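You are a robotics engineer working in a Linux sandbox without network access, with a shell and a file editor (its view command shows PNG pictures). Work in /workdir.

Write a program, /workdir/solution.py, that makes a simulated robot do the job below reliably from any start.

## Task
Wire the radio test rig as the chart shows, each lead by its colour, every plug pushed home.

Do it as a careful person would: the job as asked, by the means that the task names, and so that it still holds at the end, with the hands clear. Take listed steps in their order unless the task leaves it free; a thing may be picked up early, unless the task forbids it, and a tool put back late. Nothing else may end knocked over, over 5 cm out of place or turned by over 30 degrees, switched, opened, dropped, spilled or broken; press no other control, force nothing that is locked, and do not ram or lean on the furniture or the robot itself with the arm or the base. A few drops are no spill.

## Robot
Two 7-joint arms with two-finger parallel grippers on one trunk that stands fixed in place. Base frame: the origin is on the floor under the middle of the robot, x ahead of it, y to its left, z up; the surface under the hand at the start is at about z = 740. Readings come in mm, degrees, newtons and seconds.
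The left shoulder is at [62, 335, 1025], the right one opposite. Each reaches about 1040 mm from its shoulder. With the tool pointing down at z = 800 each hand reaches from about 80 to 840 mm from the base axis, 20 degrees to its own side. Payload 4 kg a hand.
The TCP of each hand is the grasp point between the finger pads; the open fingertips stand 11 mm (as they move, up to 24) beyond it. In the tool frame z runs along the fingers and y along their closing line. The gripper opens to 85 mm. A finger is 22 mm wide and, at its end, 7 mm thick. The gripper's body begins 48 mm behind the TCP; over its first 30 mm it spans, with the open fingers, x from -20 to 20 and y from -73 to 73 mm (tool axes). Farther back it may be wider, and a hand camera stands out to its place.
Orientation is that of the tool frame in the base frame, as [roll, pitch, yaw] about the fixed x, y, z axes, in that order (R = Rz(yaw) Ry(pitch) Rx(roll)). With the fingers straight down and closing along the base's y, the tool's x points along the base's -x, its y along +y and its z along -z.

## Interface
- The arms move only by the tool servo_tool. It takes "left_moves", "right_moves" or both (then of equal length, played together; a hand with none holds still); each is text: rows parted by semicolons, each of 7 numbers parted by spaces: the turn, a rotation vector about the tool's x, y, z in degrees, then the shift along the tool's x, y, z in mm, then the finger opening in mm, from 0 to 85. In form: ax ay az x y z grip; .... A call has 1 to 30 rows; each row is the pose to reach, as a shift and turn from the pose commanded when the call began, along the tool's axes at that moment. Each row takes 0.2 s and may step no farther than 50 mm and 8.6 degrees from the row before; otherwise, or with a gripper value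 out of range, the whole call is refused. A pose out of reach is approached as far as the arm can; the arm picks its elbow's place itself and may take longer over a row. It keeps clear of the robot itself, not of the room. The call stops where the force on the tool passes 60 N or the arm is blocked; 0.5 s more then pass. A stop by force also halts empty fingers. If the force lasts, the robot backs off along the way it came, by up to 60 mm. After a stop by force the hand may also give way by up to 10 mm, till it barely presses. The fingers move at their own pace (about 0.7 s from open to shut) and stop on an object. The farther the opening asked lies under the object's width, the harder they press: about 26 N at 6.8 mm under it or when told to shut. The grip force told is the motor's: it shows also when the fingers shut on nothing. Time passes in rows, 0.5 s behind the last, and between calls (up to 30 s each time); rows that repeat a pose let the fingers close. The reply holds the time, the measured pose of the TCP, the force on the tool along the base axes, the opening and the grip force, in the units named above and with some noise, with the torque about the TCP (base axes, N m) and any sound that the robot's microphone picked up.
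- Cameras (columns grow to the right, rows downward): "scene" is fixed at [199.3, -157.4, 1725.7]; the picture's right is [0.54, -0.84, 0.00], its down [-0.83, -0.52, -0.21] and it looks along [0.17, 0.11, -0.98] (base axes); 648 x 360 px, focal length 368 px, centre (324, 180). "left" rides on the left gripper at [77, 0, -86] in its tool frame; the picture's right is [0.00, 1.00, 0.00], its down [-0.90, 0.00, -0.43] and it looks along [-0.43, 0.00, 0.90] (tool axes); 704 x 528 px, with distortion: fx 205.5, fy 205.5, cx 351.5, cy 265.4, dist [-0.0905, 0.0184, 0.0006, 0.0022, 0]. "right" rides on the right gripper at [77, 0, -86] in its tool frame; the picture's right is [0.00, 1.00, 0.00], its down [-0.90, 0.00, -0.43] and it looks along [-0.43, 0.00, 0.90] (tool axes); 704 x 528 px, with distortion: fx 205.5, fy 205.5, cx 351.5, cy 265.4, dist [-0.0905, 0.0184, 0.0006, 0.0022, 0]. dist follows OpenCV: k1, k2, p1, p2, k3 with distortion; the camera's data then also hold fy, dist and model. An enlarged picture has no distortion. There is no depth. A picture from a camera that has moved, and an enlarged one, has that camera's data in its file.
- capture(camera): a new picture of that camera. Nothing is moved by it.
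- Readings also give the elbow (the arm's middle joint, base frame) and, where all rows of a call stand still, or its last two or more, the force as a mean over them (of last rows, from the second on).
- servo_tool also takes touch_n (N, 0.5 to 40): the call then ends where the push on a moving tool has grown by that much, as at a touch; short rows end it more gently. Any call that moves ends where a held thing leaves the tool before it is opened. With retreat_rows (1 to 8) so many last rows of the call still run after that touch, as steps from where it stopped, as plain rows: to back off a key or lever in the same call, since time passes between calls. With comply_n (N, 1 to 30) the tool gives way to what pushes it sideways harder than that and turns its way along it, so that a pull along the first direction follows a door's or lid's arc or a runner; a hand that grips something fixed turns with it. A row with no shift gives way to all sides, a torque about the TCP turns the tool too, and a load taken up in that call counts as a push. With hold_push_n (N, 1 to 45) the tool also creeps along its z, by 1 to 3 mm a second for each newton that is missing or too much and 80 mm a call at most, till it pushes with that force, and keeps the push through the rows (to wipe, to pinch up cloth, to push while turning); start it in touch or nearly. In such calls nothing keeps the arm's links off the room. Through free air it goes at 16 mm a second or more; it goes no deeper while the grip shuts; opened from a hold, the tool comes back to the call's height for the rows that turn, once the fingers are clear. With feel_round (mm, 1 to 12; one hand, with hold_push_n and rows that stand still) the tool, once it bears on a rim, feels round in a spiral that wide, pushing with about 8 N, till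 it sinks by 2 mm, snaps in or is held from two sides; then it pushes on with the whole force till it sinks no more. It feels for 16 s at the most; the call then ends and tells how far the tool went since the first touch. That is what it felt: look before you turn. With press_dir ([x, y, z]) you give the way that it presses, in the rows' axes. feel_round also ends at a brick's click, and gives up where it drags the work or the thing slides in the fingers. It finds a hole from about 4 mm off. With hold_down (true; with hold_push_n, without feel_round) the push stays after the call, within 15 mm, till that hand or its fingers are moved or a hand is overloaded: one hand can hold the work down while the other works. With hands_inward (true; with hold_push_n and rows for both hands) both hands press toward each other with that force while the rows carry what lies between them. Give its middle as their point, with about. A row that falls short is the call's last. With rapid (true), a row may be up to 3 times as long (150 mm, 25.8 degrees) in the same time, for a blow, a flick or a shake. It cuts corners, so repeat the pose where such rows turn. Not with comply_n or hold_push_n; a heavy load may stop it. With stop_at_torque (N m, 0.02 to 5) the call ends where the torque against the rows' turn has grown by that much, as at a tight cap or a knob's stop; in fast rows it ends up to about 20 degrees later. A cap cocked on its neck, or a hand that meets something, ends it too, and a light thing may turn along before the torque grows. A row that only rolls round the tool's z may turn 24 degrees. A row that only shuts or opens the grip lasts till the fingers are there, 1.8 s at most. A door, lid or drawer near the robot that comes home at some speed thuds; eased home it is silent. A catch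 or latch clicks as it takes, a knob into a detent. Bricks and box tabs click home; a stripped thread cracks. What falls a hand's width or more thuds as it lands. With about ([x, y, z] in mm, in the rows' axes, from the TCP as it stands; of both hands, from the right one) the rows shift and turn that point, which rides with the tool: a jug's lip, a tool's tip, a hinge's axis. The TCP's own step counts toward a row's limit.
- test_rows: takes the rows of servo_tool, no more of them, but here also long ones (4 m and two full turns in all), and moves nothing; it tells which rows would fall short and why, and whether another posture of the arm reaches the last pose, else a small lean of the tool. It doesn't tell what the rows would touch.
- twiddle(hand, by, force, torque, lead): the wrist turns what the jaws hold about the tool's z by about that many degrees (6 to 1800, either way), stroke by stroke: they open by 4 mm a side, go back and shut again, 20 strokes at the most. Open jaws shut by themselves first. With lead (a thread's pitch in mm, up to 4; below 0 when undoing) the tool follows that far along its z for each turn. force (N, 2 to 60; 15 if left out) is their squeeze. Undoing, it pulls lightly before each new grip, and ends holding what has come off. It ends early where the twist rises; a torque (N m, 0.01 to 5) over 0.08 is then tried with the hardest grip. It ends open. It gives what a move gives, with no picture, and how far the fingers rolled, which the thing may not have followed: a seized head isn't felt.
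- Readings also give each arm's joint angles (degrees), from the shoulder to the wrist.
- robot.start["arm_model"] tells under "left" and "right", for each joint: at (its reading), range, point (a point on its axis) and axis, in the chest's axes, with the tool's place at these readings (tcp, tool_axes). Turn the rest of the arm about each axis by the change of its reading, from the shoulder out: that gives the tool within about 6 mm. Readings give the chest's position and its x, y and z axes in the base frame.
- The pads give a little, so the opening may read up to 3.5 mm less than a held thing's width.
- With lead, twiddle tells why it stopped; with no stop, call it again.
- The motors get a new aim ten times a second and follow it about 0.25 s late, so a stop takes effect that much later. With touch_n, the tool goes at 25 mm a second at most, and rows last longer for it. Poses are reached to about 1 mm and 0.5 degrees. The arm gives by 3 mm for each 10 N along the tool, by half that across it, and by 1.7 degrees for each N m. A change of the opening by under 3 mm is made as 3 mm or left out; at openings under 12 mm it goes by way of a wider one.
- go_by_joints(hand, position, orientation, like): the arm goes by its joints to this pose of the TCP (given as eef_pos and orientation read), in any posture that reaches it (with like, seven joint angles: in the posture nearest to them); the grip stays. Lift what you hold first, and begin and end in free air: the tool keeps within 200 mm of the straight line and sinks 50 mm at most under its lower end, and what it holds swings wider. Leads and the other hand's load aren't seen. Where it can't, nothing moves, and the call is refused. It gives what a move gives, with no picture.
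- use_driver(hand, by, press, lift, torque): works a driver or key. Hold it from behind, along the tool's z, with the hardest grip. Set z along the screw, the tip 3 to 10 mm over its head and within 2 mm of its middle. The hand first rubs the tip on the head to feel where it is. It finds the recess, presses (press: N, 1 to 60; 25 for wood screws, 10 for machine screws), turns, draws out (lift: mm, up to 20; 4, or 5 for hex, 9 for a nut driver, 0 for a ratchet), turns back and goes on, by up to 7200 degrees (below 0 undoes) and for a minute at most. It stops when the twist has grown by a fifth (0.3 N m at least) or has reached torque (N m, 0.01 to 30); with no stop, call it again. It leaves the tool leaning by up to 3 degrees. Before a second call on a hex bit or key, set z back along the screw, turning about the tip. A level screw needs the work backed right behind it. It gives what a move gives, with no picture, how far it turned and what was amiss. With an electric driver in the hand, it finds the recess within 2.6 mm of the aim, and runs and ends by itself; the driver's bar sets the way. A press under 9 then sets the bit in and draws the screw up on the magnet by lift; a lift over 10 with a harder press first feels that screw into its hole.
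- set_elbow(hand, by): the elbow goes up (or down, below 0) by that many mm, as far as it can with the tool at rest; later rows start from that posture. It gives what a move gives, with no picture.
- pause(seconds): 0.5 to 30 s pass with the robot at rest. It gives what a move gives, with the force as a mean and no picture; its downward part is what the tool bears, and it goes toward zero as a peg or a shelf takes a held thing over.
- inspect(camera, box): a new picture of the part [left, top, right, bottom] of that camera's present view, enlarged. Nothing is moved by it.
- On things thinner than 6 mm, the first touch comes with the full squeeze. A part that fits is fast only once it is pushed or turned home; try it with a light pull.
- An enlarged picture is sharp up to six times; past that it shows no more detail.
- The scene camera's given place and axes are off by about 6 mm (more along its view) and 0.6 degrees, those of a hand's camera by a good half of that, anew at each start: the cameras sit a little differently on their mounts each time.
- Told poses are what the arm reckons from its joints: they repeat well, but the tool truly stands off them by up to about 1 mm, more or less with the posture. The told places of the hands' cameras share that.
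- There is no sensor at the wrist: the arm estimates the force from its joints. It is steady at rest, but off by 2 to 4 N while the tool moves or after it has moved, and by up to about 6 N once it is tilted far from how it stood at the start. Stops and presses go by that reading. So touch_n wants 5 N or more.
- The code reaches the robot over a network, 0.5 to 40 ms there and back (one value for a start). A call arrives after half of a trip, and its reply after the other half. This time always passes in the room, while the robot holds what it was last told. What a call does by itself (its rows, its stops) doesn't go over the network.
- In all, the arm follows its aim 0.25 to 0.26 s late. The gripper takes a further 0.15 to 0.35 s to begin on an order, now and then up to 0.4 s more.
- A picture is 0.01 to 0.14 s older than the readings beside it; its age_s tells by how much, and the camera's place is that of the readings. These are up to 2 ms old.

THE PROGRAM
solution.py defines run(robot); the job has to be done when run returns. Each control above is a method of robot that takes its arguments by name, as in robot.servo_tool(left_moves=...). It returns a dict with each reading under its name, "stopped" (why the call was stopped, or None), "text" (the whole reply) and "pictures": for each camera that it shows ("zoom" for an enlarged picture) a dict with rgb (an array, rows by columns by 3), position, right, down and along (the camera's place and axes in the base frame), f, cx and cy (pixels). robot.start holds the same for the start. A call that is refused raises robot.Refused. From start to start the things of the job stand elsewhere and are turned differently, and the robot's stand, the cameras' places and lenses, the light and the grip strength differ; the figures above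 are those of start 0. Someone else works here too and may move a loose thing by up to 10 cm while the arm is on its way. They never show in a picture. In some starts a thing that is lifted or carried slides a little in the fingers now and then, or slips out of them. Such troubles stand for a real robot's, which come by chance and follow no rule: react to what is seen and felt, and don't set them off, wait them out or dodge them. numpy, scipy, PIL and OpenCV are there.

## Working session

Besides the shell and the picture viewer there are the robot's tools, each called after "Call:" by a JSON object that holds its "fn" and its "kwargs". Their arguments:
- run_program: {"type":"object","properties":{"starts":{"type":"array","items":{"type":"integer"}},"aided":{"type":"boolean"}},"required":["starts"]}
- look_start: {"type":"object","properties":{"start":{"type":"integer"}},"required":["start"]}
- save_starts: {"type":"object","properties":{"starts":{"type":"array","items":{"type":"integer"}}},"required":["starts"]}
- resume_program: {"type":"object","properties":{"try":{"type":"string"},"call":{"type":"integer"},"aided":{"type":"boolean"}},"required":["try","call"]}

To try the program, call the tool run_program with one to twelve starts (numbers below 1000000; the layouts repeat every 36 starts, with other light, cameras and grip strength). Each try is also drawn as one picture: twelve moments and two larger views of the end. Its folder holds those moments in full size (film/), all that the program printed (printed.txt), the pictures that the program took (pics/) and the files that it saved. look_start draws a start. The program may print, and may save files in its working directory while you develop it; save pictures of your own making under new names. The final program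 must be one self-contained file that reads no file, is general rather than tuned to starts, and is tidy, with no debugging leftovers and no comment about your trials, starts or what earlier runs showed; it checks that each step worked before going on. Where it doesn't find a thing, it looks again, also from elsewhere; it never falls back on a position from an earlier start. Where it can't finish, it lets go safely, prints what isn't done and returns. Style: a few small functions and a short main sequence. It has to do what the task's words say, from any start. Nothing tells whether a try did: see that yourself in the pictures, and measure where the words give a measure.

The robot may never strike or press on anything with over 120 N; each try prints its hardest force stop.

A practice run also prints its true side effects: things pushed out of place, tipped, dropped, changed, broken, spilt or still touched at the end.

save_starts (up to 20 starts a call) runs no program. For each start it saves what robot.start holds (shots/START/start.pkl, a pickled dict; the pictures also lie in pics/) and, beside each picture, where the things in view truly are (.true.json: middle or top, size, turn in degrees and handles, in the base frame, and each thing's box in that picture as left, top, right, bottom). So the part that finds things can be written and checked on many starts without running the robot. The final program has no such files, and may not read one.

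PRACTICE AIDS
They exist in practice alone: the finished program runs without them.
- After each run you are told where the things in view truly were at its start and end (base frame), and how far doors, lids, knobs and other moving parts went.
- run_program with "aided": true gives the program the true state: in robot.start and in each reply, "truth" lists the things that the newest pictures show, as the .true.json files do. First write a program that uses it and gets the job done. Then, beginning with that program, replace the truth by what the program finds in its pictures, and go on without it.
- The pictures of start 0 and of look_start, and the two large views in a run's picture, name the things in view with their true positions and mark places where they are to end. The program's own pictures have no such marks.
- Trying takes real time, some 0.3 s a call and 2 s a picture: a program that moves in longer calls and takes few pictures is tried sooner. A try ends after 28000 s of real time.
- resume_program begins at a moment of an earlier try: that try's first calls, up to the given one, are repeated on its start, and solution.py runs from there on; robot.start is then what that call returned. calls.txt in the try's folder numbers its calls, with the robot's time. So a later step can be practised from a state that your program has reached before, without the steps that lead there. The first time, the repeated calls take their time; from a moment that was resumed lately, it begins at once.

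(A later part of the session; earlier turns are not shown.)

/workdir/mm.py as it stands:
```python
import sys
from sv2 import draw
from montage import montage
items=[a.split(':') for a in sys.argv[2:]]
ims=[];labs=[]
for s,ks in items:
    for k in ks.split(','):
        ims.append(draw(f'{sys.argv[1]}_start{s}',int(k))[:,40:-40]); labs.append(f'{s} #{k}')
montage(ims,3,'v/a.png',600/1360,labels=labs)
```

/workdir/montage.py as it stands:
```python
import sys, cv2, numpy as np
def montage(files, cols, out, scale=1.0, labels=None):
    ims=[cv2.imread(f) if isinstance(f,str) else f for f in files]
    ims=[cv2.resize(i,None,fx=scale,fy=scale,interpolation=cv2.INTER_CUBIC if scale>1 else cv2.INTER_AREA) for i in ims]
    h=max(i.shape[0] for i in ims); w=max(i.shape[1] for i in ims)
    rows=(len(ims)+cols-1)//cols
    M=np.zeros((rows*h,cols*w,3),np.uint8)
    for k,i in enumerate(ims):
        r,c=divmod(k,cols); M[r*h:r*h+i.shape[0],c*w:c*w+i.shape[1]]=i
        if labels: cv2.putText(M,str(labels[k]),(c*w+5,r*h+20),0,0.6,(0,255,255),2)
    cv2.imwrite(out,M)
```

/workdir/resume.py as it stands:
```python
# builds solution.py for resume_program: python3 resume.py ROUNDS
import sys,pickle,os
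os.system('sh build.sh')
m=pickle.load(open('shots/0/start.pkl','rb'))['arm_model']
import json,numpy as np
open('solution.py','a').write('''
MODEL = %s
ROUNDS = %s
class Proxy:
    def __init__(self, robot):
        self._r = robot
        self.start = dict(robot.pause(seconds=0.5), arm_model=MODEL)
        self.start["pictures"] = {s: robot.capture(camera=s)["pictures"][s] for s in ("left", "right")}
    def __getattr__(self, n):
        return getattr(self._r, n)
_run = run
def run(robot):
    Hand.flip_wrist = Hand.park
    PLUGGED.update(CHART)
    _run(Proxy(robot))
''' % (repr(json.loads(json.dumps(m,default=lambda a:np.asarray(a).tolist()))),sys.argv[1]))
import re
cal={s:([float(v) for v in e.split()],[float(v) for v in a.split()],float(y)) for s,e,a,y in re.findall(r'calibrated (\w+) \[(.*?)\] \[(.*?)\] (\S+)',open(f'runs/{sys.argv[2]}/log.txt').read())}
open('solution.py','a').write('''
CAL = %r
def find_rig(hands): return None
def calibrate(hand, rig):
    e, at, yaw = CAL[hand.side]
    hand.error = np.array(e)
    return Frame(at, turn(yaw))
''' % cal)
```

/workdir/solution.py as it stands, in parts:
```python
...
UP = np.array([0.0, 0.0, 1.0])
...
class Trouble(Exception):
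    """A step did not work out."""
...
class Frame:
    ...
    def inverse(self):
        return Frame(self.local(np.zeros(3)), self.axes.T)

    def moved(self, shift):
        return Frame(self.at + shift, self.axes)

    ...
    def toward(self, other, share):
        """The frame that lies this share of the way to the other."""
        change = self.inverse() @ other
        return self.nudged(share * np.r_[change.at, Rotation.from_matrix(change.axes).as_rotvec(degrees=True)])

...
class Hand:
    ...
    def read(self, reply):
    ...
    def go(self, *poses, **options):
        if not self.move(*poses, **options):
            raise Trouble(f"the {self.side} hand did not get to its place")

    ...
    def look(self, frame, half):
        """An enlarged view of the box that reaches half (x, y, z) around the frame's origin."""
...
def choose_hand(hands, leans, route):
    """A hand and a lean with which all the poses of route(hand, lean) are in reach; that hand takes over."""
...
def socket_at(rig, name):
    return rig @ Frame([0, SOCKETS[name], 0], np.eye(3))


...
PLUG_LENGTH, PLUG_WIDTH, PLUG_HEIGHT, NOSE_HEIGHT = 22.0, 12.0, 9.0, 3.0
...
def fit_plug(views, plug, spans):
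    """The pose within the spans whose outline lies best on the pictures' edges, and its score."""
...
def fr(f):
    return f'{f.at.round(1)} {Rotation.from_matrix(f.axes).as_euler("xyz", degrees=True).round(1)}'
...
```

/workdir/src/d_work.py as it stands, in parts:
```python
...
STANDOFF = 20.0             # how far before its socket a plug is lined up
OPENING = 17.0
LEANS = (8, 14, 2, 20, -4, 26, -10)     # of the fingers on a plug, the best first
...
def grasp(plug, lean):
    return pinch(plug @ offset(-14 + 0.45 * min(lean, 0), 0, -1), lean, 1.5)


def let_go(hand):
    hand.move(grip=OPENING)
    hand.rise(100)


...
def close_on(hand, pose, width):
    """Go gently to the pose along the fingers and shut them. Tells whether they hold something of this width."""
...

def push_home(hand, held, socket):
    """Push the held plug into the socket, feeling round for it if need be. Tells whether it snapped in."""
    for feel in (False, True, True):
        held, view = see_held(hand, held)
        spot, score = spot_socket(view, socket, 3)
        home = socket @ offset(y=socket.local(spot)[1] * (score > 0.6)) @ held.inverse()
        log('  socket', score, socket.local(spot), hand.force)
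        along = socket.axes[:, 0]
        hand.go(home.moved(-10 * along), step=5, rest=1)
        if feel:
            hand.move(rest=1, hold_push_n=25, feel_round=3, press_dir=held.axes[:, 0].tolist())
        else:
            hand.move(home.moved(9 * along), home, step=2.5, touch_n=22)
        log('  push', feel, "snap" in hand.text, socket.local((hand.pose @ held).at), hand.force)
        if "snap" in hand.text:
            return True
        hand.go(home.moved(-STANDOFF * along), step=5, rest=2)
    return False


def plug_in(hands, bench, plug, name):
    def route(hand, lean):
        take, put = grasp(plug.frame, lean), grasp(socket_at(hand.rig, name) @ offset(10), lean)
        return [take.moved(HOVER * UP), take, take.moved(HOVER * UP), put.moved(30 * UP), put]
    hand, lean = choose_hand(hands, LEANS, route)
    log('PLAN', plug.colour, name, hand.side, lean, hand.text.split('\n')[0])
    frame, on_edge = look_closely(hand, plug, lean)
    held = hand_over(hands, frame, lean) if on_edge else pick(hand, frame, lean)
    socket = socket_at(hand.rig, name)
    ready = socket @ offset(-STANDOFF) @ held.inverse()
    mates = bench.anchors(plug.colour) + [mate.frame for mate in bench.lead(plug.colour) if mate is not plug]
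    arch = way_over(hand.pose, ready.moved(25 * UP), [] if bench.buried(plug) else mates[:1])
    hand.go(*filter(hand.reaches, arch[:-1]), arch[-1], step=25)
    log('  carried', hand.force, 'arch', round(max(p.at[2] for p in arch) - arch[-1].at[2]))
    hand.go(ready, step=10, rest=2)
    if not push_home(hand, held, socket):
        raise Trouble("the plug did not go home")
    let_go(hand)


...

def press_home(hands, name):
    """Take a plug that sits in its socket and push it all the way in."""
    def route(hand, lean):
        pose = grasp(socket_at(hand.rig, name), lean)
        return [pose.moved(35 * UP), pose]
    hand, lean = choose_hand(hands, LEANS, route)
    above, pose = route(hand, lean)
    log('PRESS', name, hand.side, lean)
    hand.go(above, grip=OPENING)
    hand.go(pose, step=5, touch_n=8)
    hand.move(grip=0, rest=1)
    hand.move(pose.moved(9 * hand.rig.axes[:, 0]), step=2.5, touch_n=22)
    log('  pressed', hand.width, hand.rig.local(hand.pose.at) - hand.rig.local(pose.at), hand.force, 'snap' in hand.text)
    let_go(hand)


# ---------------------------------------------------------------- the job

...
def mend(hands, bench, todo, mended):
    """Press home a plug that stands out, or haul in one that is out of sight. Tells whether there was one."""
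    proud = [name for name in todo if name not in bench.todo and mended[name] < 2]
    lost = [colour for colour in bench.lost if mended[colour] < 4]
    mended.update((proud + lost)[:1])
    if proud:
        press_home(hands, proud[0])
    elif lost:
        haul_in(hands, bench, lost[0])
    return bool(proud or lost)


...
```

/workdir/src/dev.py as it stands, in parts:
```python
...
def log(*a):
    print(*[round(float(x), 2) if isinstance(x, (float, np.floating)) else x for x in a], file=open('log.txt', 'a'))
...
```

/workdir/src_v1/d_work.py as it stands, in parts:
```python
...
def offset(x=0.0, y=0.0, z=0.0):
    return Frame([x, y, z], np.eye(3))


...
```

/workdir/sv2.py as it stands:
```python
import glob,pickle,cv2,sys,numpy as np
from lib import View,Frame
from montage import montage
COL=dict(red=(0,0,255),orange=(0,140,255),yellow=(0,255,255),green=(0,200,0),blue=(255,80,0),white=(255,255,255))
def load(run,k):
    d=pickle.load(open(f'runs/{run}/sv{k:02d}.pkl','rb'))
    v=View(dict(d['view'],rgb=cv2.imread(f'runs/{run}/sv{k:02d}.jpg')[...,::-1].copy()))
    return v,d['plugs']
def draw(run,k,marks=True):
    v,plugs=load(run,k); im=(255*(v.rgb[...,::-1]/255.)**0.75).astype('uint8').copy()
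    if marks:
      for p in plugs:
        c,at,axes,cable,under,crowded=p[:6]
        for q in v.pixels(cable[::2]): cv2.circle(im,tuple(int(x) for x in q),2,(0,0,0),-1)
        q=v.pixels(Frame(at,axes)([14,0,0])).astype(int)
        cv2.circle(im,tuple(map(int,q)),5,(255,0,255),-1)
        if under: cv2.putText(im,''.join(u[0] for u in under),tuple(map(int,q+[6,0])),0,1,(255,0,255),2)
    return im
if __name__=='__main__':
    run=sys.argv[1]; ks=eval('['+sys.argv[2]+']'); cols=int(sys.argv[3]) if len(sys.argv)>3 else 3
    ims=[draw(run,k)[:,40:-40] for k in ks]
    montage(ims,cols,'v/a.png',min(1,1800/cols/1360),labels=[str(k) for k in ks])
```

```bash
cd /workdir && cat src/b_rig.py src/c_plugs.py src/dev.py; grep -n -A12 "PRESS" runs/033_start40024/log.txt | cut -c1-220 | head -70
```

```text
# ---------------------------------------------------------------- the rig

def receiver_template():
    """The receiver's top, a mm a pixel, from its back edge to its front edge."""
    top = np.full((4 * 52, 4 * 166), 70, np.uint8)
    for name in "123456":
        cv2.putText(top, name, (int(4 * (83 - SOCKETS[name]) - 35), 4 * 49), cv2.FONT_HERSHEY_SIMPLEX, 3.4, 235, 12)
    top[4 * 9:4 * 15, 4 * 14:4 * 152] = 120
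    return cv2.resize(top, None, fx=0.25, fy=0.25, interpolation=cv2.INTER_AREA)


def spot_rig(view, middle):
    """The rig's frame to a few mm, by the digits on the receiver's top, and how well they matched."""
    template, found = receiver_template(), []
    for yaw in range(-20, 21, 4):
        sheet = Frame(middle, turn(yaw)) @ Frame([250, 300, 0], np.eye(3))
        top = view.flatten(sheet.at, -sheet.axes[:, 0], -sheet.axes[:, 1], (500, 600))
        match = cv2.matchTemplate(cv2.cvtColor(top, cv2.COLOR_RGB2GRAY), template, cv2.TM_CCOEFF_NORMED)
        _, score, _, (column, row) = cv2.minMaxLoc(match)
        found.append((score, Frame(sheet([-row - 54, -column - 82.5, SOCKET_HEIGHT - RECEIVER_HEIGHT]), sheet.axes)))
    return max(found, key=lambda entry: entry[0])


def find_rig(hands):
    left, right = hands
    for hand, x, y in ((right, 450, -100), (right, 520, -200), (left, 450, 100), (right, 350, -100)):
        hand.move(Frame([x, y, 1060], upright(0, 12)), rest=1)
        middle = np.array([x + 130, y, BENCH_Z + RECEIVER_HEIGHT])
        score, rig = spot_rig(hand.look(Frame(middle, np.eye(3)), [180, 240, 0]), middle)
        log('rig', score, rig.at, rig.yaw)
        if score > 0.5:
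            return rig
        hand.park()
    raise Trouble("the rig was not found")


def socket_at(rig, name):
    return rig @ Frame([0, SOCKETS[name], 0], np.eye(3))


def group_at(rig, group):
    return rig @ Frame([0, np.mean([SOCKETS[name] for name in group]), 0], np.eye(3))


def peak(scores):
    """The row and column of the highest score, to a fraction of a pixel, and that score."""
    _, best, _, (column, row) = cv2.minMaxLoc(scores)
    rows, columns = np.mgrid[:scores.shape[0], :scores.shape[1]]
    weight = np.maximum(scores - best + 0.1, 0) * (np.hypot(rows - row, columns - column) < 6)
    return np.array([(rows * weight).sum(), (columns * weight).sum()]) / weight.sum(), best


def spot_socket(view, socket, slack):
    """Where the socket's light frame shows on the front plane, within slack mm, and how well it matched."""
    template = np.zeros((64, 112), np.float32)
    template[6:-6, 6:-6], template[11:-11, 11:-11] = 1, 0
    template = cv2.GaussianBlur(template, (0, 0), 1.5)[:, 2:-2]
    shape = np.add(template.shape, int(20 * slack))
    down, right = -0.1 * socket.axes[:, 2], -0.1 * socket.axes[:, 1]
    origin = socket.at - (shape[0] - 1) / 2 * down - (shape[1] - 1) / 2 * right
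    front = view.flatten(origin, down, right, shape).min(-1).astype(np.float32)
    (row, column), score = peak(cv2.matchTemplate(front, template, cv2.TM_CCOEFF_NORMED))
    return socket.at + (row - 10 * slack) * down + (column - 10 * slack) * right, score


def calibrate(hand, rig):
    """Look at the sockets from all round; this gives the camera's error and the rig's exact frame."""
    seen = []

    def misses(change):
        result = [change[:6] / [30, 30, 30, 3, 3, 3]]
        for view, names, pixels in seen:
            view.camera = view.told.nudged(change[:6])
            fitted = rig.nudged(np.r_[change[6:9], 0, 0, change[9]])
            result.append((view.pixels([socket_at(fitted, name).at for name in names]) - pixels).ravel() * 200 / view.f)
        return np.concatenate(result + [change[6:] / 300])

    change, fitted = np.zeros(10), rig
    near, far = GROUPS[1 - hand.sign], GROUPS[1 + hand.sign]
    for wish, yaw, lean, roll, distance in (
            (RECEIVER, 0, 20, 0, 200), (RECEIVER, 0, 20, 0, 280), (RECEIVER, 35, 25, -10, 190), (RECEIVER, 0, 42, 0, 180),
            (RECEIVER, -35, 25, 10, 190), (RECEIVER, 0, 10, -15, 190), (RECEIVER, 0, 10, 15, 190),
            (far, -20 * hand.sign, 25, 0, 210), (near, 0, 15, 0, 190)):
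        poses = {group: hand.eyeing(group_at(fitted, group).at, upright(rig.yaw + yaw, lean, roll), distance)
                 for group in (wish, near)}
        group = next((group for group in poses if hand.reaches(poses[group])), None)
        if group is None:
            continue
        middle, pose = group_at(fitted, group), poses[group]
        hand.move(pose, rest=2)
        view = hand.look(middle, [5, 80, 12])
        spots = {name: spot_socket(view, socket_at(fitted, name), 6 if len(seen) > 2 else 10) for name in group}
        names = [name for name in spots if spots[name][1] > 0.55]
        log('cal', hand.side, yaw, lean, roll, np.round([s[1] for s in spots.values()], 2), fitted.local([s[0] for s in spots.values()])[[0, -1], 1:].round(1).ravel(), 'short', np.linalg.norm(hand.pose.at - pose.at))
        if len(names) > len(group) / 2:
            seen.append((view, names, view.pixels([spots[name][0] for name in names])))
            change = least_squares(misses, change, loss="soft_l1", f_scale=0.3).x
            hand.error, fitted = change[:6], rig.nudged(np.r_[change[6:9], 0, 0, change[9]])
    log('calibrated', hand.side, change[:6].round(2), fitted.at.round(2), round(fitted.yaw, 2), 'rms', np.std(misses(change)[6:-4]).round(3), len(seen))
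    if len(seen) < 4:
        raise Trouble("the rig's sockets were not seen")
    return fitted
# ---------------------------------------------------------------- seeing plugs

# A plug's frame: origin amid the body's front face, x along the nose. Home, it is its socket's frame.
PLUG_LENGTH, PLUG_WIDTH, PLUG_HEIGHT, NOSE_HEIGHT = 22.0, 12.0, 9.0, 3.0
HUES = {"red": (-14, 12), "orange": (12, 34), "yellow": (34, 75), "green": (90, 165), "blue": (195, 250)}
COLOURS = (*HUES, "white")
CABLE, CABLE_LENGTH = 3.0, 330.0


def rounded_box(back, front, width, height, chamfer):
    half = np.array([front - back, width, height]) / 2
    corners = lattice([-1, 1], [-1, 1], [-1, 1])
    return np.concatenate([corners * (half - chamfer * (1 - axis)) for axis in np.eye(3)]) + [(front + back) / 2, 0, 0]


def ring(x, radius):
    angles = np.linspace(0, 2 * np.pi, 16, endpoint=False)
    return np.c_[np.full(16, x), radius * np.cos(angles), radius * np.sin(angles)]


PLUG_PARTS = (rounded_box(0, 8, 7.6, NOSE_HEIGHT, 0.3),
              rounded_box(-PLUG_LENGTH, 0, PLUG_WIDTH, PLUG_HEIGHT, 0.6),
              np.r_[ring(-22, 2.6), ring(-28, 1.9)],
              np.r_[ring(-28, 1.5), ring(-30, 1.5)])


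def colour_masks(view):
    """For each lead's colour, and for black, the pixels that have it, judged against the bench around them."""
    small = cv2.resize(view.rgb, None, fx=120 / view.f, fy=120 / view.f, interpolation=cv2.INTER_AREA)
    bench = cv2.resize(cv2.medianBlur(small, 25), view.rgb.shape[1::-1]).astype(np.float32)
    cast = np.median((bench / (bench.mean(-1, keepdims=True) + 1)).reshape(-1, 3), axis=0)
    ratio = (cv2.GaussianBlur(view.rgb, (0, 0), 0.7) + np.float32(4)) / (cast * bench.mean(-1, keepdims=True) + 4)
    hue, saturation, value = cv2.split(cv2.cvtColor(ratio.astype(np.float32), cv2.COLOR_RGB2HSV))
    masks = {name: ((hue - low) % 360 < high - low) & (saturation > 0.2) & (value > 0.35) for name, (low, high) in HUES.items()}
    masks["orange"] |= masks["yellow"] & (hue < 47) & (view.rgb[..., 0] > 240)      # overexposed, it turns yellowish
    masks["white"] = (saturation < 0.2) & (value > np.clip(0.5 + 125 / (bench.mean(-1) + 1), 1.1, 1.3))
    masks["black"] = (saturation < 0.4) & (value < 0.65)
    return {name: cv2.blur(mask.astype(np.float32), (5, 5)) for name, mask in masks.items()}


def placed(plug, changes, points):
    """Where these points of the plug lie after each of many changes of its pose."""
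    spins = Rotation.from_rotvec(changes[:, 3:], degrees=True).as_matrix()
    middle = np.array([-PLUG_LENGTH / 2, 0, 0])
    return plug((points - middle) @ spins.transpose(0, 2, 1) + middle + changes[:, None, :3])


def shifted(plug, change):
    middle = Frame([-PLUG_LENGTH / 2, 0, 0], np.eye(3))
    return (plug @ middle).nudged(change) @ middle.inverse()


def likeness(view, masks, colour, plug, changes):
    """How well the colours fit a plug in each pose: 1 for body, boot and cable in place and nothing more."""
    def share(name, *values):
        return view.sample(masks[name], placed(plug, changes, lattice(*values)))
    return (0.6 * share(colour, [-19, -15, -11, -7, -3], [-4, 0, 4], [2]).mean(1)
            - 0.3 * share(colour, [-19, -11, -3], [-10, 10], [0]).mean(1)
            - 0.3 * share(colour, [5, 7, 12], [-2, 0, 2], [1]).mean(1)
            + 0.2 * share("black", [-25, -26.5], [0], [0]).mean(1)
            + 0.2 * share(colour, [-32, -33.5], [-1.5, 0, 1.5], [-0.5]).reshape(-1, 2, 3).max(2).mean(1))


def outline(view, plug):
    """Points of the plug that lie on the visible outlines of its parts, with the outline's normal in the picture."""
    points, normals, nearer = [], [], []
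    behind = plug.local(view.camera.at)[0] < -PLUG_LENGTH / 2
    for part in PLUG_PARTS[::-1 if behind else 1]:
        pixels = view.pixels(plug(part)).astype(np.float32)
        hull = cv2.convexHull(pixels, returnPoints=False).ravel()
        for a, b in zip(hull, np.roll(hull, -1)):
            along = pixels[b] - pixels[a]
            count = int(round(np.linalg.norm(along) / view.scale_at(plug.at) / 0.5))
            for share in (np.arange(count) + 0.5) / max(count, 1):
                pixel = tuple(map(float, pixels[a] + share * along))
                if all(cv2.pointPolygonTest(other, pixel, False) < 0 for other in nearer):
                    points.append(part[a] + share * (part[b] - part[a]))
                    normals.append(np.array([along[1], -along[0]]) / np.linalg.norm(along))
        nearer.append(pixels[hull])
    return np.array(points), np.array(normals, np.float32)


def edge_scores(view, plug, changes, blur):
    """How well the plug's outline lies on the picture's edges after each of many changes of its pose."""
    points, normals = outline(view, plug)
    pixels = view.pixels(placed(plug, changes, points)).astype(np.float32)
    (left, top), (right, bottom) = [np.clip(edge, 0, view.rgb.shape[1::-1]).astype(int)
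                                    for edge in (pixels.min((0, 1)) - 20, pixels.max((0, 1)) + 20)]
    if right <= left or bottom <= top:
        return np.zeros(len(changes))
    sigma = max(blur * view.scale_at(plug.at), 0.8)
    light = cv2.GaussianBlur(np.log(view.rgb[top:bottom, left:right] + np.float32(12)), (0, 0), sigma)
    pixels -= np.float32([left, top])
    across = sum(cv2.remap(cv2.Sobel(light, -1, 1 - axis, axis, scale=sigma / 8), pixels, None, cv2.INTER_LINEAR)
                 * normals[:, axis, None] for axis in (0, 1))
    strength = np.sqrt(np.einsum("ijk,ijk->ij", across, across))
    return (strength / (strength + 0.15)).mean(1)


def scatter(count, spans):
    """So many changes of a pose within the spans (x, y, z, roll, pitch, yaw); the first is no change."""
    return np.r_[np.zeros((1, 6)), np.random.default_rng(0).uniform(-1, 1, (count, 6)) * spans]


def fit_plug(views, plug, spans):
    """The pose within the spans whose outline lies best on the pictures' edges, and its score."""
    changes = scatter(30 * 2 ** np.count_nonzero(spans) + 300, spans)
    for shrink, blur in ((1, 0.6), (0.5, 0.4), (0.25, 0.3), (0.12, 0.2), (0.05, 0.15)):
        scores = np.mean([edge_scores(view, plug, changes * shrink, blur) for view in views], axis=0)
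        plug = shifted(plug, changes[scores.argmax()] * shrink)
    return plug, scores.max()


def spot_plugs(view, masks, colour):
    """The plugs of this colour that lie on the bench, the likeliest first, each with its likeness."""
    thickness = cv2.distanceTransform(np.uint8(masks[colour] > 0.5), cv2.DIST_L2, 5)
    steps = np.arange(-4.5, 5, 1.5)
    changes, found = lattice(steps, steps, [0], [0], [0], range(-180, 180, 10)), []
    while True:
        _, radius, _, pixel = cv2.minMaxLoc(thickness)
        middle = view.on_level(pixel, BENCH_Z + PLUG_HEIGHT / 2)
        scale = view.scale_at(middle)
        if radius < max(3 * scale, 2):
            return sorted(found, key=lambda entry: -entry[0])
        cv2.circle(thickness, pixel, int(max(8 * scale, radius)), 0, -1)
        if radius < 14 * scale:
            plug = Frame(middle + [PLUG_LENGTH / 2, 0, 0], np.eye(3))
            scores = likeness(view, masks, colour, plug, changes)
            found.append((scores.max(), shifted(plug, changes[scores.argmax()])))


def trace_cable(view, masks, colour, plug, count):
    """The plug's cable, as so many points 5 mm apart; it may pass under other things."""
    gain = np.maximum(masks[colour], 0.5 * sum(masks.values()).clip(0, 1))
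    gain = cv2.GaussianBlur(gain, (0, 0), 0.7 * view.scale_at(plug.at))
    bends = np.radians(np.arange(-28, 29, 4))
    paths = view.on_level(view.pixels(plug([-30, 0, 0])), BENCH_Z + CABLE / 2)[None, None]
    headings, scores = np.radians([plug.yaw + 180]), np.zeros(1)
    for _ in range(count):
        parent, bend = np.repeat(np.arange(len(paths)), len(bends)), np.tile(bends, len(paths))
        headings = headings[parent] + bend
        steps = np.c_[np.cos(headings), np.sin(headings), 0 * headings][:, None] * np.array([[2.5], [5.0]])
        ahead = paths[parent, -1:] + steps
        scores = scores[parent] + view.sample(gain, ahead).mean(1) - 1.5 * bend ** 2
        order = np.argsort(-scores)
        _, distinct = np.unique(np.c_[ahead[:, 1, :2], 10 * headings].round()[order], axis=0, return_index=True)
        best = order[np.sort(distinct)[:150]]
        paths, headings, scores = np.concatenate([paths[parent], ahead[:, 1:]], 1)[best], headings[best], scores[best]
    return paths[0]


def lying_over(view, masks, colour, plug, cable):
    """The leads that lie across this plug or its cable, each with the points where it does."""
    points = np.r_[plug(lattice(range(-30, 0), [-3, 0, 3], [3])), np.linspace(cable[:-1], cable[1:], 5, False).reshape(-1, 3)]
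    hidden = view.sample(masks[colour], points[None])[0] < 0.3
    covers = {other: points[hidden & (view.sample(masks[other], points[None])[0] > 0.6)] for other in COLOURS}
    return {other: points for other, points in covers.items() if len(points)}


def covered(view, masks, colour, plug):
    """Whether another lead lies on the plug's body or nose."""
    foreign = sum(masks[other] for other in COLOURS if other != colour).clip(0, 1) * (1 - masks[colour])
    body, nose = lattice(range(-21, -1), np.arange(-4.5, 5), [4.5]), lattice(range(3, 9), range(-3, 4), [1.5])
    return (view.sample(foreign, plug(body)[None]).mean() > 0.14
            or view.sample(foreign * (1 - masks["black"]), plug(nose)[None]).mean() > 0.3)

import pickle, time
np.set_printoptions(suppress=True, linewidth=200, precision=2)
def log(*a):
    print(*[round(float(x), 2) if isinstance(x, (float, np.floating)) else x for x in a], file=open('log.txt', 'a'))
def dump(name, obj):
    pickle.dump(obj, open(name + '.pkl', 'wb'))
def vd(v):
    return dict(rgb=v.rgb, f=v.f, cx=v.centre[0], cy=v.centre[1], position=v.camera.at, right=v.camera.axes[:, 0], down=v.camera.axes[:, 1], along=v.camera.axes[:, 2])
def logmove(hand, aim):
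    extra = [l[:90] for l in hand.text.split('\n') if not l.startswith(('left_', 'right_', 'chest', 'time', 'stops so far', 'hardest press', 'stopped', 'heard: snap')) and 'joints allow a turn' not in l]
    short = np.linalg.norm(hand.pose.at - aim.at)
    if hand.rig and hand.side == 'right' and hand.elbow[1] < ELBOW[0] - 5:
        ELBOW[0] = hand.elbow[1]; log('  elbow', hand.elbow[1], 'rig', round(hand.rig.at[1]), aim.at.round(0), round((aim @ Frame([0, 0, 0], np.diag([-1., 1, -1]))).yaw), hand.joints.round(0))
    if extra or hand.stopped or short > 13:
        log('   mv', hand.side, hand.text.split('\n')[0][8:], aim.at.round(0), 'short', round(short), 'F', hand.force.round(0), 'w', hand.width, (hand.stopped or '')[15:75], extra, hand.joints.round(0))
def fr(f):
    return f'{f.at.round(1)} {Rotation.from_matrix(f.axes).as_euler("xyz", degrees=True).round(1)}'
SEQ = [0]
ELBOW = [-300]
def logsurvey(view, plugs):
    SEQ[0] += 1
    d = vd(view); rgb = d.pop('rgb')
    cv2.imwrite(f'sv{SEQ[0]:02d}.jpg', rgb[..., ::-1], [cv2.IMWRITE_JPEG_QUALITY, 97])
    dump(f'sv{SEQ[0]:02d}', dict(view=d, plugs=[(p.colour, p.frame.at, p.frame.axes, p.cable, set(p.under), 0) for p in plugs]))
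    log('survey', SEQ[0])
def logviews(tag, views, **k):
    SEQ.append(0)
    dump(f'{tag}{SEQ[0]:02d}_{len(SEQ)}', dict(views=[dict(vd(v), rgb=cv2.imencode('.jpg', v.rgb, [1, 95])[1]) for v in views], **{n: (f.at, f.axes) for n, f in k.items()}))

PLUGGED = set()
376:PRESS RUDDER right 8
377-   mv right 653.1 [444. -30. 787.] short 4 F [-2. -1.  3.] w 17.2 8 (right hand): the force on the tool changed by as much as  [] [ 79.  55.  64. 106. 119. -52.  11.]
378-TROUBLE the right hand did not get to its place
379-survey 25
380-  final {'AILERON': 0.11, 'ELEVATOR': 0.23, 'RUDDER': -3.09}
381-  final {'1': 0.43, '2': 0.34, '3': 0.62, '4': -2.76, '5': 0.38, '6': 0.34}
382-  final {'THROTTLE': 0.28, 'GEAR': 0.17, 'BATTERY': 0.43}
383:PRESS RUDDER right 8
384-  pressed 12.1 [ 0.93 -0.05  0.19] [-14.   -5.6   6.6] False
385-survey 26
386-  final {'AILERON': 0.33, 'ELEVATOR': 0.33, 'RUDDER': -2.43}
387-  final {'1': 0.04, '2': -0.2, '3': 0.17, '4': -2.94, '5': -0.01, '6': -0.02}
388-  final {'THROTTLE': 0.6, 'GEAR': 0.52, 'BATTERY': 0.67}
389:PRESS 4 right 8
390-  pressed 12.1 [ 0.76 -1.05 -0.31] [-15.2  -5.1   5.3] False
391-survey 27
392-  final {'AILERON': 0.18, 'ELEVATOR': 0.28, 'RUDDER': -2.4}
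393-  final {'1': 0.18, '2': -0.07, '3': 0.04, '4': -2.66, '5': 0.18, '6': 0.11}
394-  final {'THROTTLE': 0.26, 'GEAR': 0.44, 'BATTERY': 0.35}
395:PRESS 4 right 8
396-  pressed 12.1 [ 2.86 -0.75  0.49] [-12.2  -4.7   5.9] False
397-survey 28
398-  final {'AILERON': 0.21, 'ELEVATOR': 0.46, 'RUDDER': -2.5}
399-  final {'1': 0.52, '2': 0.32, '3': 0.42, '4': 0.75, '5': 0.45, '6': 0.43}
400-  final {'THROTTLE': 0.32, 'GEAR': 0.36, 'BATTERY': 0.51}
401-  order () 0
```

```bash
cd /workdir && grep -h -E "pressed|final" runs/02[3-9]_*/log.txt runs/03*/log.txt | grep pressed | cut -c1-160; echo; grep -n -B3 -A14 "PLAN green RUDDER" runs/033_start40024/log.txt | cut -c1-200 | head -60; wc -l runs/033_start40024/calls.txt
```

```text
  pressed 12.2 [0.74 0.36 0.06] [-12.4   0.    3.9] False
  pressed 0.0 [4.07 0.07 2.36] [-11.8   1.6  11.2] False
  pressed 12.2 [2.07 0.26 0.16] [-10.8  -0.7   4.8] False
  pressed 12.0 [ 1.42 -0.06  0.79] [-14.9  -1.7   9. ] False
  pressed 12.0 [0.96 0.23 1.  ] [-14.1  -4.2   6.6] False
  pressed 12.0 [ 1.2  -0.37  0.3 ] [-14.1  -2.8   4.5] False
  pressed 12.0 [ 1.59 -0.57  0.2 ] [-13.   -2.7   5.7] False
  pressed 12.0 [ 1.26 -0.22  1.12] [-12.7  -4.4  10.7] False
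  pressed 12.0 [0.69 0.67 0.38] [-14.6  -0.3   4. ] False
  pressed 12.0 [0.81 0.57 0.48] [-17.1   1.1   5.4] False
  pressed 12.1 [ 0.81  0.53 -0.15] [-12.9   0.2   3.9] False
  pressed 12.1 [ 0.99 -0.07 -0.25] [-12.9  -1.9   2.8] False
  pressed 12.0 [ 0.94 -0.19  0.02] [-14.6  -2.2   4.6] False
  pressed 12.1 [ 0.93 -0.05  0.19] [-14.   -5.6   6.6] False
  pressed 12.1 [ 0.76 -1.05 -0.31] [-15.2  -5.1   5.3] False
  pressed 12.1 [ 2.86 -0.75  0.49] [-12.2  -4.7   5.9] False

164-  seen orange 0.57 [ -36. -133.] 12 set()
165-survey 9
166-  order ('blue', 'orange', 'red', 'green', 'yellow', 'white') 10
167:PLAN green RUDDER right -4 time_s: 226.5
168-  close 1.0 free 0.55 [-6.6 -1.1 -1.3] [-2.3  2.  -0.5] flat 0.46 [-6.8 -0.7  0. ] [0.  0.  0.1] edge 0.41
169-  grip 12.1 [-0.6  0.2  0.3] [-0.04 -0.44  0.06]
170-  held 0.44 [ 1.   1.3 -0. ] [0.  0.3 0. ] w 12.1
171-  carried [0.5 0.2 0.6] arch 74
172-  held 0.53 [ 0.1 -0.   0. ] [ 0.  -0.1  0. ] w 12.1
173-  socket 0.92 [-0.    0.34  0.79] [-0.2 -0.4 -0.6]
174-  push False False [-3.53  0.95 -1.95] [-3.8  0.7 -1.6]
175-  held 0.53 [-0.4  0.1  0.8] [ 0. -4.  0.] w 12.1
176-  socket 0.93 [-0.    0.33  0.49] [ 0.8 -0.3 -1.2]
177-   mv right 269.1 [438. -31. 788.] short 15 F [-0.  0.  1.] w 12.1 2 (right hand): it sank and bears again, or is held from two ['the right tool went since the first touch: [11.8, 0.4, 1.0]'] [ 62
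178-  push True True [0.69 0.72 0.34] [-0.2  0.   1.2]
179-  seen yellow 0.59 [-85. -48.] 2 set()
180-  seen yellow 0.55 [-117.   -7.] -2 set()
181-  seen red 0.59 [-170.   90.] 0 set()
562 runs/033_start40024/calls.txt
```

```bash
cd /workdir && sed -n 340,380p runs/033_start40024/log.txt | grep -v seen | cut -c1-200; grep -n "653\.\|65[0-2]\.\|64[0-9]\." runs/033_start40024/calls.txt | head -20; python3 mm.py 033 40024:24,25
```

```text
survey 21
  order ('red',) 0
DRAG red 170 [-144.   45.] [-194.   35.]
  pull left 0 [-227.   37. -278.   36.] [10, 4] time_s: 560.1
  shut 2.0 [-0.01  0.3  -0.3 ]
   mv left 576.5 [ 193. -114.  772.] short 37 F [4. 1. 2.] w 2.0 7 (left hand): the force on the tool changed by as much as w [] [  43.   51.  -38.   98. -144.  -45. -105.]
TROUBLE the red cable is caught
survey 22
  order ('red',) 0
PLAN red 5 right 2 time_s: 584.8
  close 0.96 free 0.56 [ 1.  -0.2 -3.5] [-1.6 -0.2 -0.8] flat 0.39 [-1.3 -0.   0. ] [ 0.   0.  -0.6] edge 0.38
  grip 12.1 [ 0.4 -1.3  3.8] [ 0.4  -0.24  0.39]
  held 0.49 [ 0.8  1.5 -0.1] [ 0.   0.3 -0. ] w 12.1
  carried [-0.1 -1.3 -1.3] arch 0
  held 0.52 [ 0.1 -0.1 -0.1] [ 0.   0.6 -0. ] w 12.1
  socket 0.92 [-0.   -0.05  0.49] [-0.6 -1.2 -0.6]
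  push False True [ 1.33  0.28 -0.29] [ 2.4  0.6 -2.3]
survey 23
  order ('red',) 0
PLAN red BATTERY right 2 time_s: 609.8
  close 1.0 free 0.6 [-3.8 -4.7 -3. ] [-0.9  0.4  0.3] flat 0.37 [-5.5 -5.9  0. ] [0.  0.  0.1] edge 0.4
  grip 12.1 [ 0.4 -1.2 -0.5] [ 0.52  0.54 -0.5 ]
  held 0.46 [ 0.6  1.3 -0. ] [ 0.   0.2 -0. ] w 12.1
  carried [ 0.7 -0.4  0.1] arch 151
  held 0.53 [0. 0. 0.] [-0. -0. -0.] w 12.1
  socket 0.91 [-0.   -0.64  0.27] [ 0.1 -1.5  0. ]
  push False True [ 0.88 -0.14 -0.38] [ 3.3 -1.9 -4.1]
survey 24
  final {'AILERON': 0.22, 'ELEVATOR': 0.39, 'RUDDER': -1.44}
  final {'1': 0.58, '2': 0.37, '3': 0.73, '4': -2.45, '5': 0.5, '6': 0.51}
  final {'THROTTLE': 0.43, 'GEAR': 0.49, 'BATTERY': 0.43}
PRESS RUDDER right 8
   mv right 653.1 [444. -30. 787.] short 4 F [-2. -1.  3.] w 17.2 8 (right hand): the force on the tool changed by as much as  [] [ 79.  55.  64. 106. 119. -52.  11.]
TROUBLE the right hand did not get to its place
survey 25
  final {'AILERON': 0.11, 'ELEVATOR': 0.23, 'RUDDER': -3.09}
469:469 640.3 s test_rows
470:470 642.8 s servo_tool
471:471 642.8 s inspect
472:472 643.2 s test_rows
473:473 645.3 s servo_tool
474:474 645.3 s inspect
475:475 646.0 s test_rows
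476:476 647.9 s servo_tool
477:477 647.9 s inspect
478:478 648.2 s test_rows
479:479 650.7 s servo_tool
480:480 653.1 s servo_tool
481:481 653.8 s servo_tool
```

View /workdir/v/a.png

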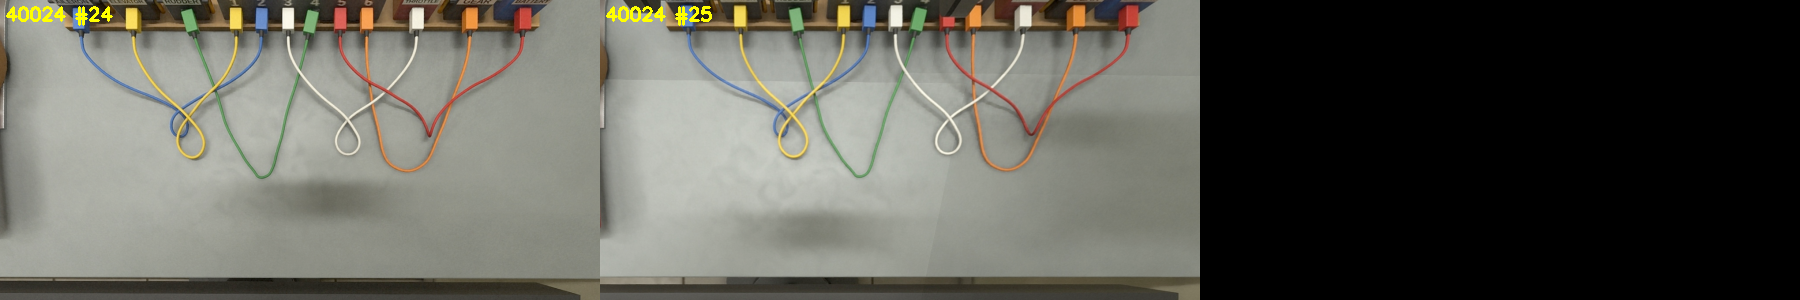

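```bash
cd /workdir && python3 - <<'E'
import glob,re,ast,numpy as np
allv=[];rel=[]
for f in sorted(glob.glob('runs/02[3-9]_*/log.txt')+glob.glob('runs/03*/log.txt')):
    last={}
    for l in open(f):
        if l.startswith('  final'):
            d=ast.literal_eval(l[8:]); last.update(d); allv+=list(d.values()); rel+=[v-max(d.values()) for v in d.values()]
        if l.startswith('PRESS'):
            n=l.split()[1]; print(f[5:20],n,last.get(n),[v for k,v in last.items()])
allv=np.array(allv);rel=np.array(rel)
print(len(allv),np.percentile(allv,[1,2,5,50,95,99]).round(2)); print(np.sort(rel)[:40].round(2))
E
```

```text
026_start32773/ 6 -0.66 [0.67, 0.68, 0.55, 0.35, 0.43, 0.51, 0.33, 0.24, -0.66, 0.55, -2.63, 0.6]
026_start32773/ GEAR -2.47 [0.54, 0.46, 0.31, 0.32, 0.38, 0.49, 0.36, 0.27, 0.18, 0.56, -2.47, 0.57]
026_start32773/ GEAR -2.32 [0.42, 0.34, 0.29, 0.69, 0.77, 0.87, 0.7, 0.59, 0.56, 0.59, -2.32, 0.62]
030_start32400/ 5 -0.35 [0.75, 0.6, 0.62, 0.27, 0.3, 0.44, 0.28, -0.35, 0.26, 0.78, 0.72, 0.56]
032_start36126/ RUDDER -0.74 [0.62, 0.65, -0.74, 0.49, 0.48, 0.62, -0.32, 0.56, 0.47, 0.81, 0.71, -0.48]
032_start36126/ 4 -0.21 [0.97, 0.92, 0.77, 0.49, 0.5, 0.69, -0.21, 0.47, 0.56, 1.01, 0.85, -0.33]
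032_start36126/ BATTERY -0.47 [0.62, 0.7, 0.43, 0.38, 0.41, 0.63, 0.58, 0.46, 0.54, 0.67, 0.73, -0.47]
032_start36163/ 4 0.18 [0.55, 0.48, 0.5, 0.42, 0.61, 0.79, 0.18, 0.58, 0.65, 0.84, 0.62, 0.67]
032_start36319/ 6 -0.34 [0.21, 0.24, 0.17, 0.32, 0.35, 0.46, 0.27, 0.27, -0.34, 0.43, -0.39, 0.52]
032_start36319/ GEAR -0.43 [0.28, 0.44, 0.25, 0.07, 0.04, 0.2, 0.11, 0.1, 0.14, 0.41, -0.43, 0.59]
032_start36393/ ELEVATOR -0.05 [0.56, -0.05, 0.57, -0.59, 0.29, 0.43, 0.15, 0.25, 0.25, 0.46, 0.58, 0.53]
032_start36393/ 1 -0.43 [0.33, 0.45, 0.37, -0.43, 0.49, 0.52, 0.28, 0.42, 0.35, 0.62, 0.71, 0.55]
033_start39600/ GEAR -0.51 [0.53, 0.52, 0.4, 0.38, 0.64, 0.55, 0.64, 0.38, 0.54, 0.32, -0.51, 0.45]
033_start40024/ RUDDER -1.44 [0.22, 0.39, -1.44, 0.58, 0.37, 0.73, -2.45, 0.5, 0.51, 0.43, 0.49, 0.43]
033_start40024/ RUDDER -3.09 [0.11, 0.23, -3.09, 0.43, 0.34, 0.62, -2.76, 0.38, 0.34, 0.28, 0.17, 0.43]
033_start40024/ 4 -2.94 [0.33, 0.33, -2.43, 0.04, -0.2, 0.17, -2.94, -0.01, -0.02, 0.6, 0.52, 0.67]
033_start40024/ 4 -2.66 [0.18, 0.28, -2.4, 0.18, -0.07, 0.04, -2.66, 0.18, 0.11, 0.26, 0.44, 0.35]
648 [-2.46 -0.66 -0.12  0.42  0.81  0.95]
[-3.38 -3.32 -3.23 -3.18 -3.11 -3.04 -2.96 -2.94 -2.84 -2.76 -2.68 -1.83
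 -1.39 -1.34 -1.29 -1.2  -1.17 -1.02 -1.02 -0.96 -0.95 -0.94 -0.91 -0.9
 -0.8  -0.79 -0.62 -0.61 -0.5  -0.46 -0.45 -0.44 -0.43 -0.4  -0.38 -0.38
 -0.37 -0.37 -0.37 -0.37]
```

```bash
cd /workdir && cp -r src src_v7 && python3 - <<'E'
p='src/d_work.py'; t=open(p).read()
a=t.index('def press_home(hands, name):'); b=t.index('# ---------------------------------------------------------------- the job')
t=t[:a]+'''def reseat(hands, name):
    """Draw out a plug that sits badly in its socket, and push it in anew."""
    def route(hand, lean):
        pose = grasp(socket_at(hand.rig, name), lean)
        return [pose.moved(35 * UP), pose]
    hand, lean = choose_hand(hands, LEANS, route)
    socket = socket_at(hand.rig, name)
    hand.go(route(hand, lean)[0], grip=OPENING, rest=2)
    view = hand.look(socket @ offset(-15), [25, 25, 5])
    frame = socket.toward(fit_plug([view], socket @ offset(-2), [4, 4, 0, 0, 0, 20])[0], 0.6)
    log('PRESS', name, hand.side, lean, fr(socket.inverse() @ frame))
    pose = grasp(frame @ offset(-1), lean)
    if not close_on(hand, pose, PLUG_WIDTH):
        raise Trouble("the fingers did not close on the plug alone")
    held = pose.inverse() @ frame
    hand.go(socket @ offset(-STANDOFF) @ held.inverse(), step=4, rest=2)
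    log('  drawn', hand.width, hand.force, hand.text[-200:].replace('\\n', ' | '))
    push_home(hand, held, socket)


'''+t[b:]
t=t.replace('''    """Push the held plug into the socket, feeling round for it if need be. Tells whether it snapped in."""''','''    """Push the held plug into the socket till it snaps, feeling round for it if need be, and let it go."""''')
t=t.replace('''        if "snap" in hand.text:
            return True
        hand.go(home.moved(-STANDOFF * along), step=5, rest=2)
    return False
''','''        if "snap" in hand.text:
            return let_go(hand)
        hand.go(home.moved(-STANDOFF * along), step=5, rest=2)
    raise Trouble("the plug did not go home")
''')
t=t.replace('''    if not push_home(hand, held, socket):
        raise Trouble("the plug did not go home")
    let_go(hand)
''','''    push_home(hand, held, socket)
''')
t=t.replace('"""Press home a plug that stands out, or haul','"""Reseat a plug that stands out, or haul').replace('mended[name] < 2]','mended[name] < 4]').replace('press_home(hands, proud[0])','reseat(hands, proud[0])')
open(p,'w').write(t)
E
python3 resume.py 8 033_start40024 && tail -5 solution.py | cut -c1-200
```

```text
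def find_rig(hands): return None
def calibrate(hand, rig):
    e, at, yaw = CAL[hand.side]
    hand.error = np.array(e)
    return Frame(at, turn(yaw))
```

Call:
{"fn": "resume_program", "kwargs": {"try": "033_start40024", "call": 477}}

```text
start 40024: the program ran to its end; ended at 731 s after 79 calls; force stops 0; side effects: none; picture: runs/034_start40024/film.png
truly, at the start (base frame, mm): yellow lead middle [301.0, -171.0, 742.0]; yellow plug middle [400.0, -157.0, 744.0], turned -94.0 degrees; yellow plug middle [397.0, -199.0, 744.0], turned -94.0 degrees; blue lead middle [309.0, 99.0, 742.0]; blue plug middle [408.0, 112.0, 744.0], turned -95.0 degrees; blue plug middle [405.0, 70.0, 744.0], turned -95.0 degrees; white lead middle [337.0, -410.0, 742.0]; white plug middle [433.0, -384.0, 744.0], turned -87.0 degrees; white plug middle [436.0, -425.0, 744.0], turned -87.0 degrees; green lead middle [275.0, -111.0, 743.0]; green plug middle [371.0, -81.0, 744.0], turned -85.0 degrees; green plug middle [374.0, -123.0, 744.0], turned -84.0 degrees; red lead middle [331.0, -86.0, 742.0]; red plug middle [426.0, -53.0, 744.0], turned -83.0 degrees; red plug middle [431.0, -95.0, 744.0], turned -83.0 degrees; orange lead middle [321.0, -283.0, 742.0]
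truly, at the end (base frame, mm): yellow lead middle [373.0, -28.0, 758.0]; yellow plug middle [458.0, -82.0, 767.0], turned -90.0 degrees; yellow plug middle [458.0, 25.0, 767.0], turned -90.0 degrees; blue lead middle [387.0, -14.0, 756.0]; blue plug middle [458.0, -109.0, 767.0], turned -92.0 degrees; blue plug middle [458.0, 80.0, 767.0], turned -88.0 degrees; white lead middle [376.0, -203.0, 755.0]; white plug middle [458.0, -270.0, 767.0], turned -90.0 degrees; white plug middle [458.0, -136.0, 767.0], turned -89.0 degrees; green lead middle [366.0, -96.0, 751.0]; green plug middle [458.0, -30.0, 767.0], turned -90.0 degrees; green plug middle [458.0, -163.0, 767.0], turned -90.0 degrees; red lead middle [386.0, -286.0, 760.0]; red plug middle [458.0, -380.0, 767.0], turned -90.0 degrees; red plug middle [458.0, -190.0, 767.0], turned -90.0 degrees; orange lead middle [364.0, -270.0, 752.0]
All twelve plugs are home.
```

```bash
cd /workdir && grep -v seen runs/034_start40024/log.txt | cut -c1-260
```

```text
survey 1
  final {'AILERON': 0.43, 'ELEVATOR': 0.5, 'RUDDER': -1.83}
  final {'1': 0.24, '2': 0.11, '3': 0.51, '4': 3.39, '5': 0.26, '6': 0.21}
  final {'THROTTLE': 0.28, 'GEAR': 0.46, 'BATTERY': 0.39}
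PRESS RUDDER right 8 [-1.2 -0.6  0. ] [0.  0.  9.3]
  grip 12.1 [ 0.5 -4.9 -0.1] [ 0.5  -1.27 -1.11]
   mv right 677.8 [423. -30. 787.] short 1 F [ 0. -2. -2.] w 12.1  ['heard: pop'] [ 82.  54.  63. 109. 119. -50.  11.]
  drawn 12.1 [ 0.1 -2.4 -1.8] w: [116.9, 10.0, 1266.0] | right joints allow a turn about the tool's z of: [190.0, -210.0] | chest position: [0.0, -0.1, 1024.9] | chest axes: [[1.0, 0.0, 0.0], [0.0, 1.0, 0.0], [0.0, 0.0, 1.0]] | heard: pop
  held 0.51 [-0.5  1.4  0.3] [ 0.  -1.6 -0. ] w 12.1
  socket 0.93 [0.   0.2  0.19] [ 0.1 -2.4 -1.8]
  push False True [ 1.33  0.73 -0.16] [ 2.2  1.3 -0.8]
survey 2
  final {'AILERON': 0.28, 'ELEVATOR': 0.34, 'RUDDER': 0.19}
  final {'1': 0.4, '2': 0.2, '3': 0.53, '4': -2.59, '5': 0.39, '6': 0.39}
  final {'THROTTLE': 0.32, 'GEAR': 0.26, 'BATTERY': 0.47}
PRESS 4 right 8 [-2.   0.5  0. ] [ 0.   0.  -7.3]
  grip 12.1 [ 0.  -1.8  1. ] [ 0.07 -0.52  0.69]
   mv right 703.7 [ 422. -163.  787.] short 1 F [ 1. -1. -1.] w 12.1  ['heard: pop'] [ 68.  47.  61. 124. 114. -41.  36.]
  drawn 12.1 [ 0.6 -0.7 -0.6] : [183.0, -44.0, 1309.1] | right joints allow a turn about the tool's z of: [220.0, -190.0] | chest position: [0.0, -0.1, 1024.9] | chest axes: [[1.0, 0.0, 0.0], [0.0, 1.0, 0.0], [0.0, 0.0, 1.0]] | heard: pop
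  held 0.49 [-1.6  1.3  0.3] [ 0.  -1.7 -0. ] w 12.1
  socket 0.91 [ 0.   -0.05  0.32] [ 0.6 -0.7 -0.6]
  push False False [-1.82  0.47 -0.73] [-2.1 -1.4 -1.3]
  held 0.49 [-0.1 -0.   0.6] [-0.  -3.1 -0. ] w 12.1
  socket 0.92 [0.   0.05 0.51] [ 0.5 -0.6 -1.2]
   mv right 716.5 [ 436. -165.  787.] short 16 F [-1. -1. -1.] w 12.1 2 (right hand): it sank and bears again, or is held from two ['the right tool went since the first touch: [12.9, 1.1, 1.6]'] [ 58.  54.  60. 104. 128. -64.  24.]
  push True True [ 1.89  0.21 -0.1 ] [-1.  -1.  -1.2]
survey 3
  final {'AILERON': 0.2, 'ELEVATOR': 0.33, 'RUDDER': 0.23}
  final {'1': 0.26, '2': -0.03, '3': -0.17, '4': 0.33, '5': 0.25, '6': 0.21}
  final {'THROTTLE': 0.24, 'GEAR': 0.14, 'BATTERY': 0.35}
  order () 0
```

```bash
cd /workdir && ls runs/034_start40024/pics | head -8; ls runs/034_start40024/pics | wc -l; ls runs/033_start40024/pics | tail -4; ls runs/033_start40024/pics | wc -l; f=$(ls runs/033_start40024/pics/*.json | tail -1); cat $f | tr -d ' \n' | cut -c1-600; df -h /workdir | tail -1; nproc
```

```text
525_zoom.json
525_zoom.png
527_left.json
527_left.png
528_right.json
528_right.png
534_zoom.json
534_zoom.png
58
607_zoom.json
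607_zoom.png
610_zoom.json
610_zoom.png
384
{"position":[362.3,-324.2,944.4],"right":[0.0065,1.0,-0.0024],"down":[0.9022,-0.0048,0.4313],"along":[0.4312,-0.005,-0.9022],"f":739.4,"cx":366.8,"cy":235.6,"age_s":0.023}
/dev/vda        252G   11G   71G  13% /
2
```

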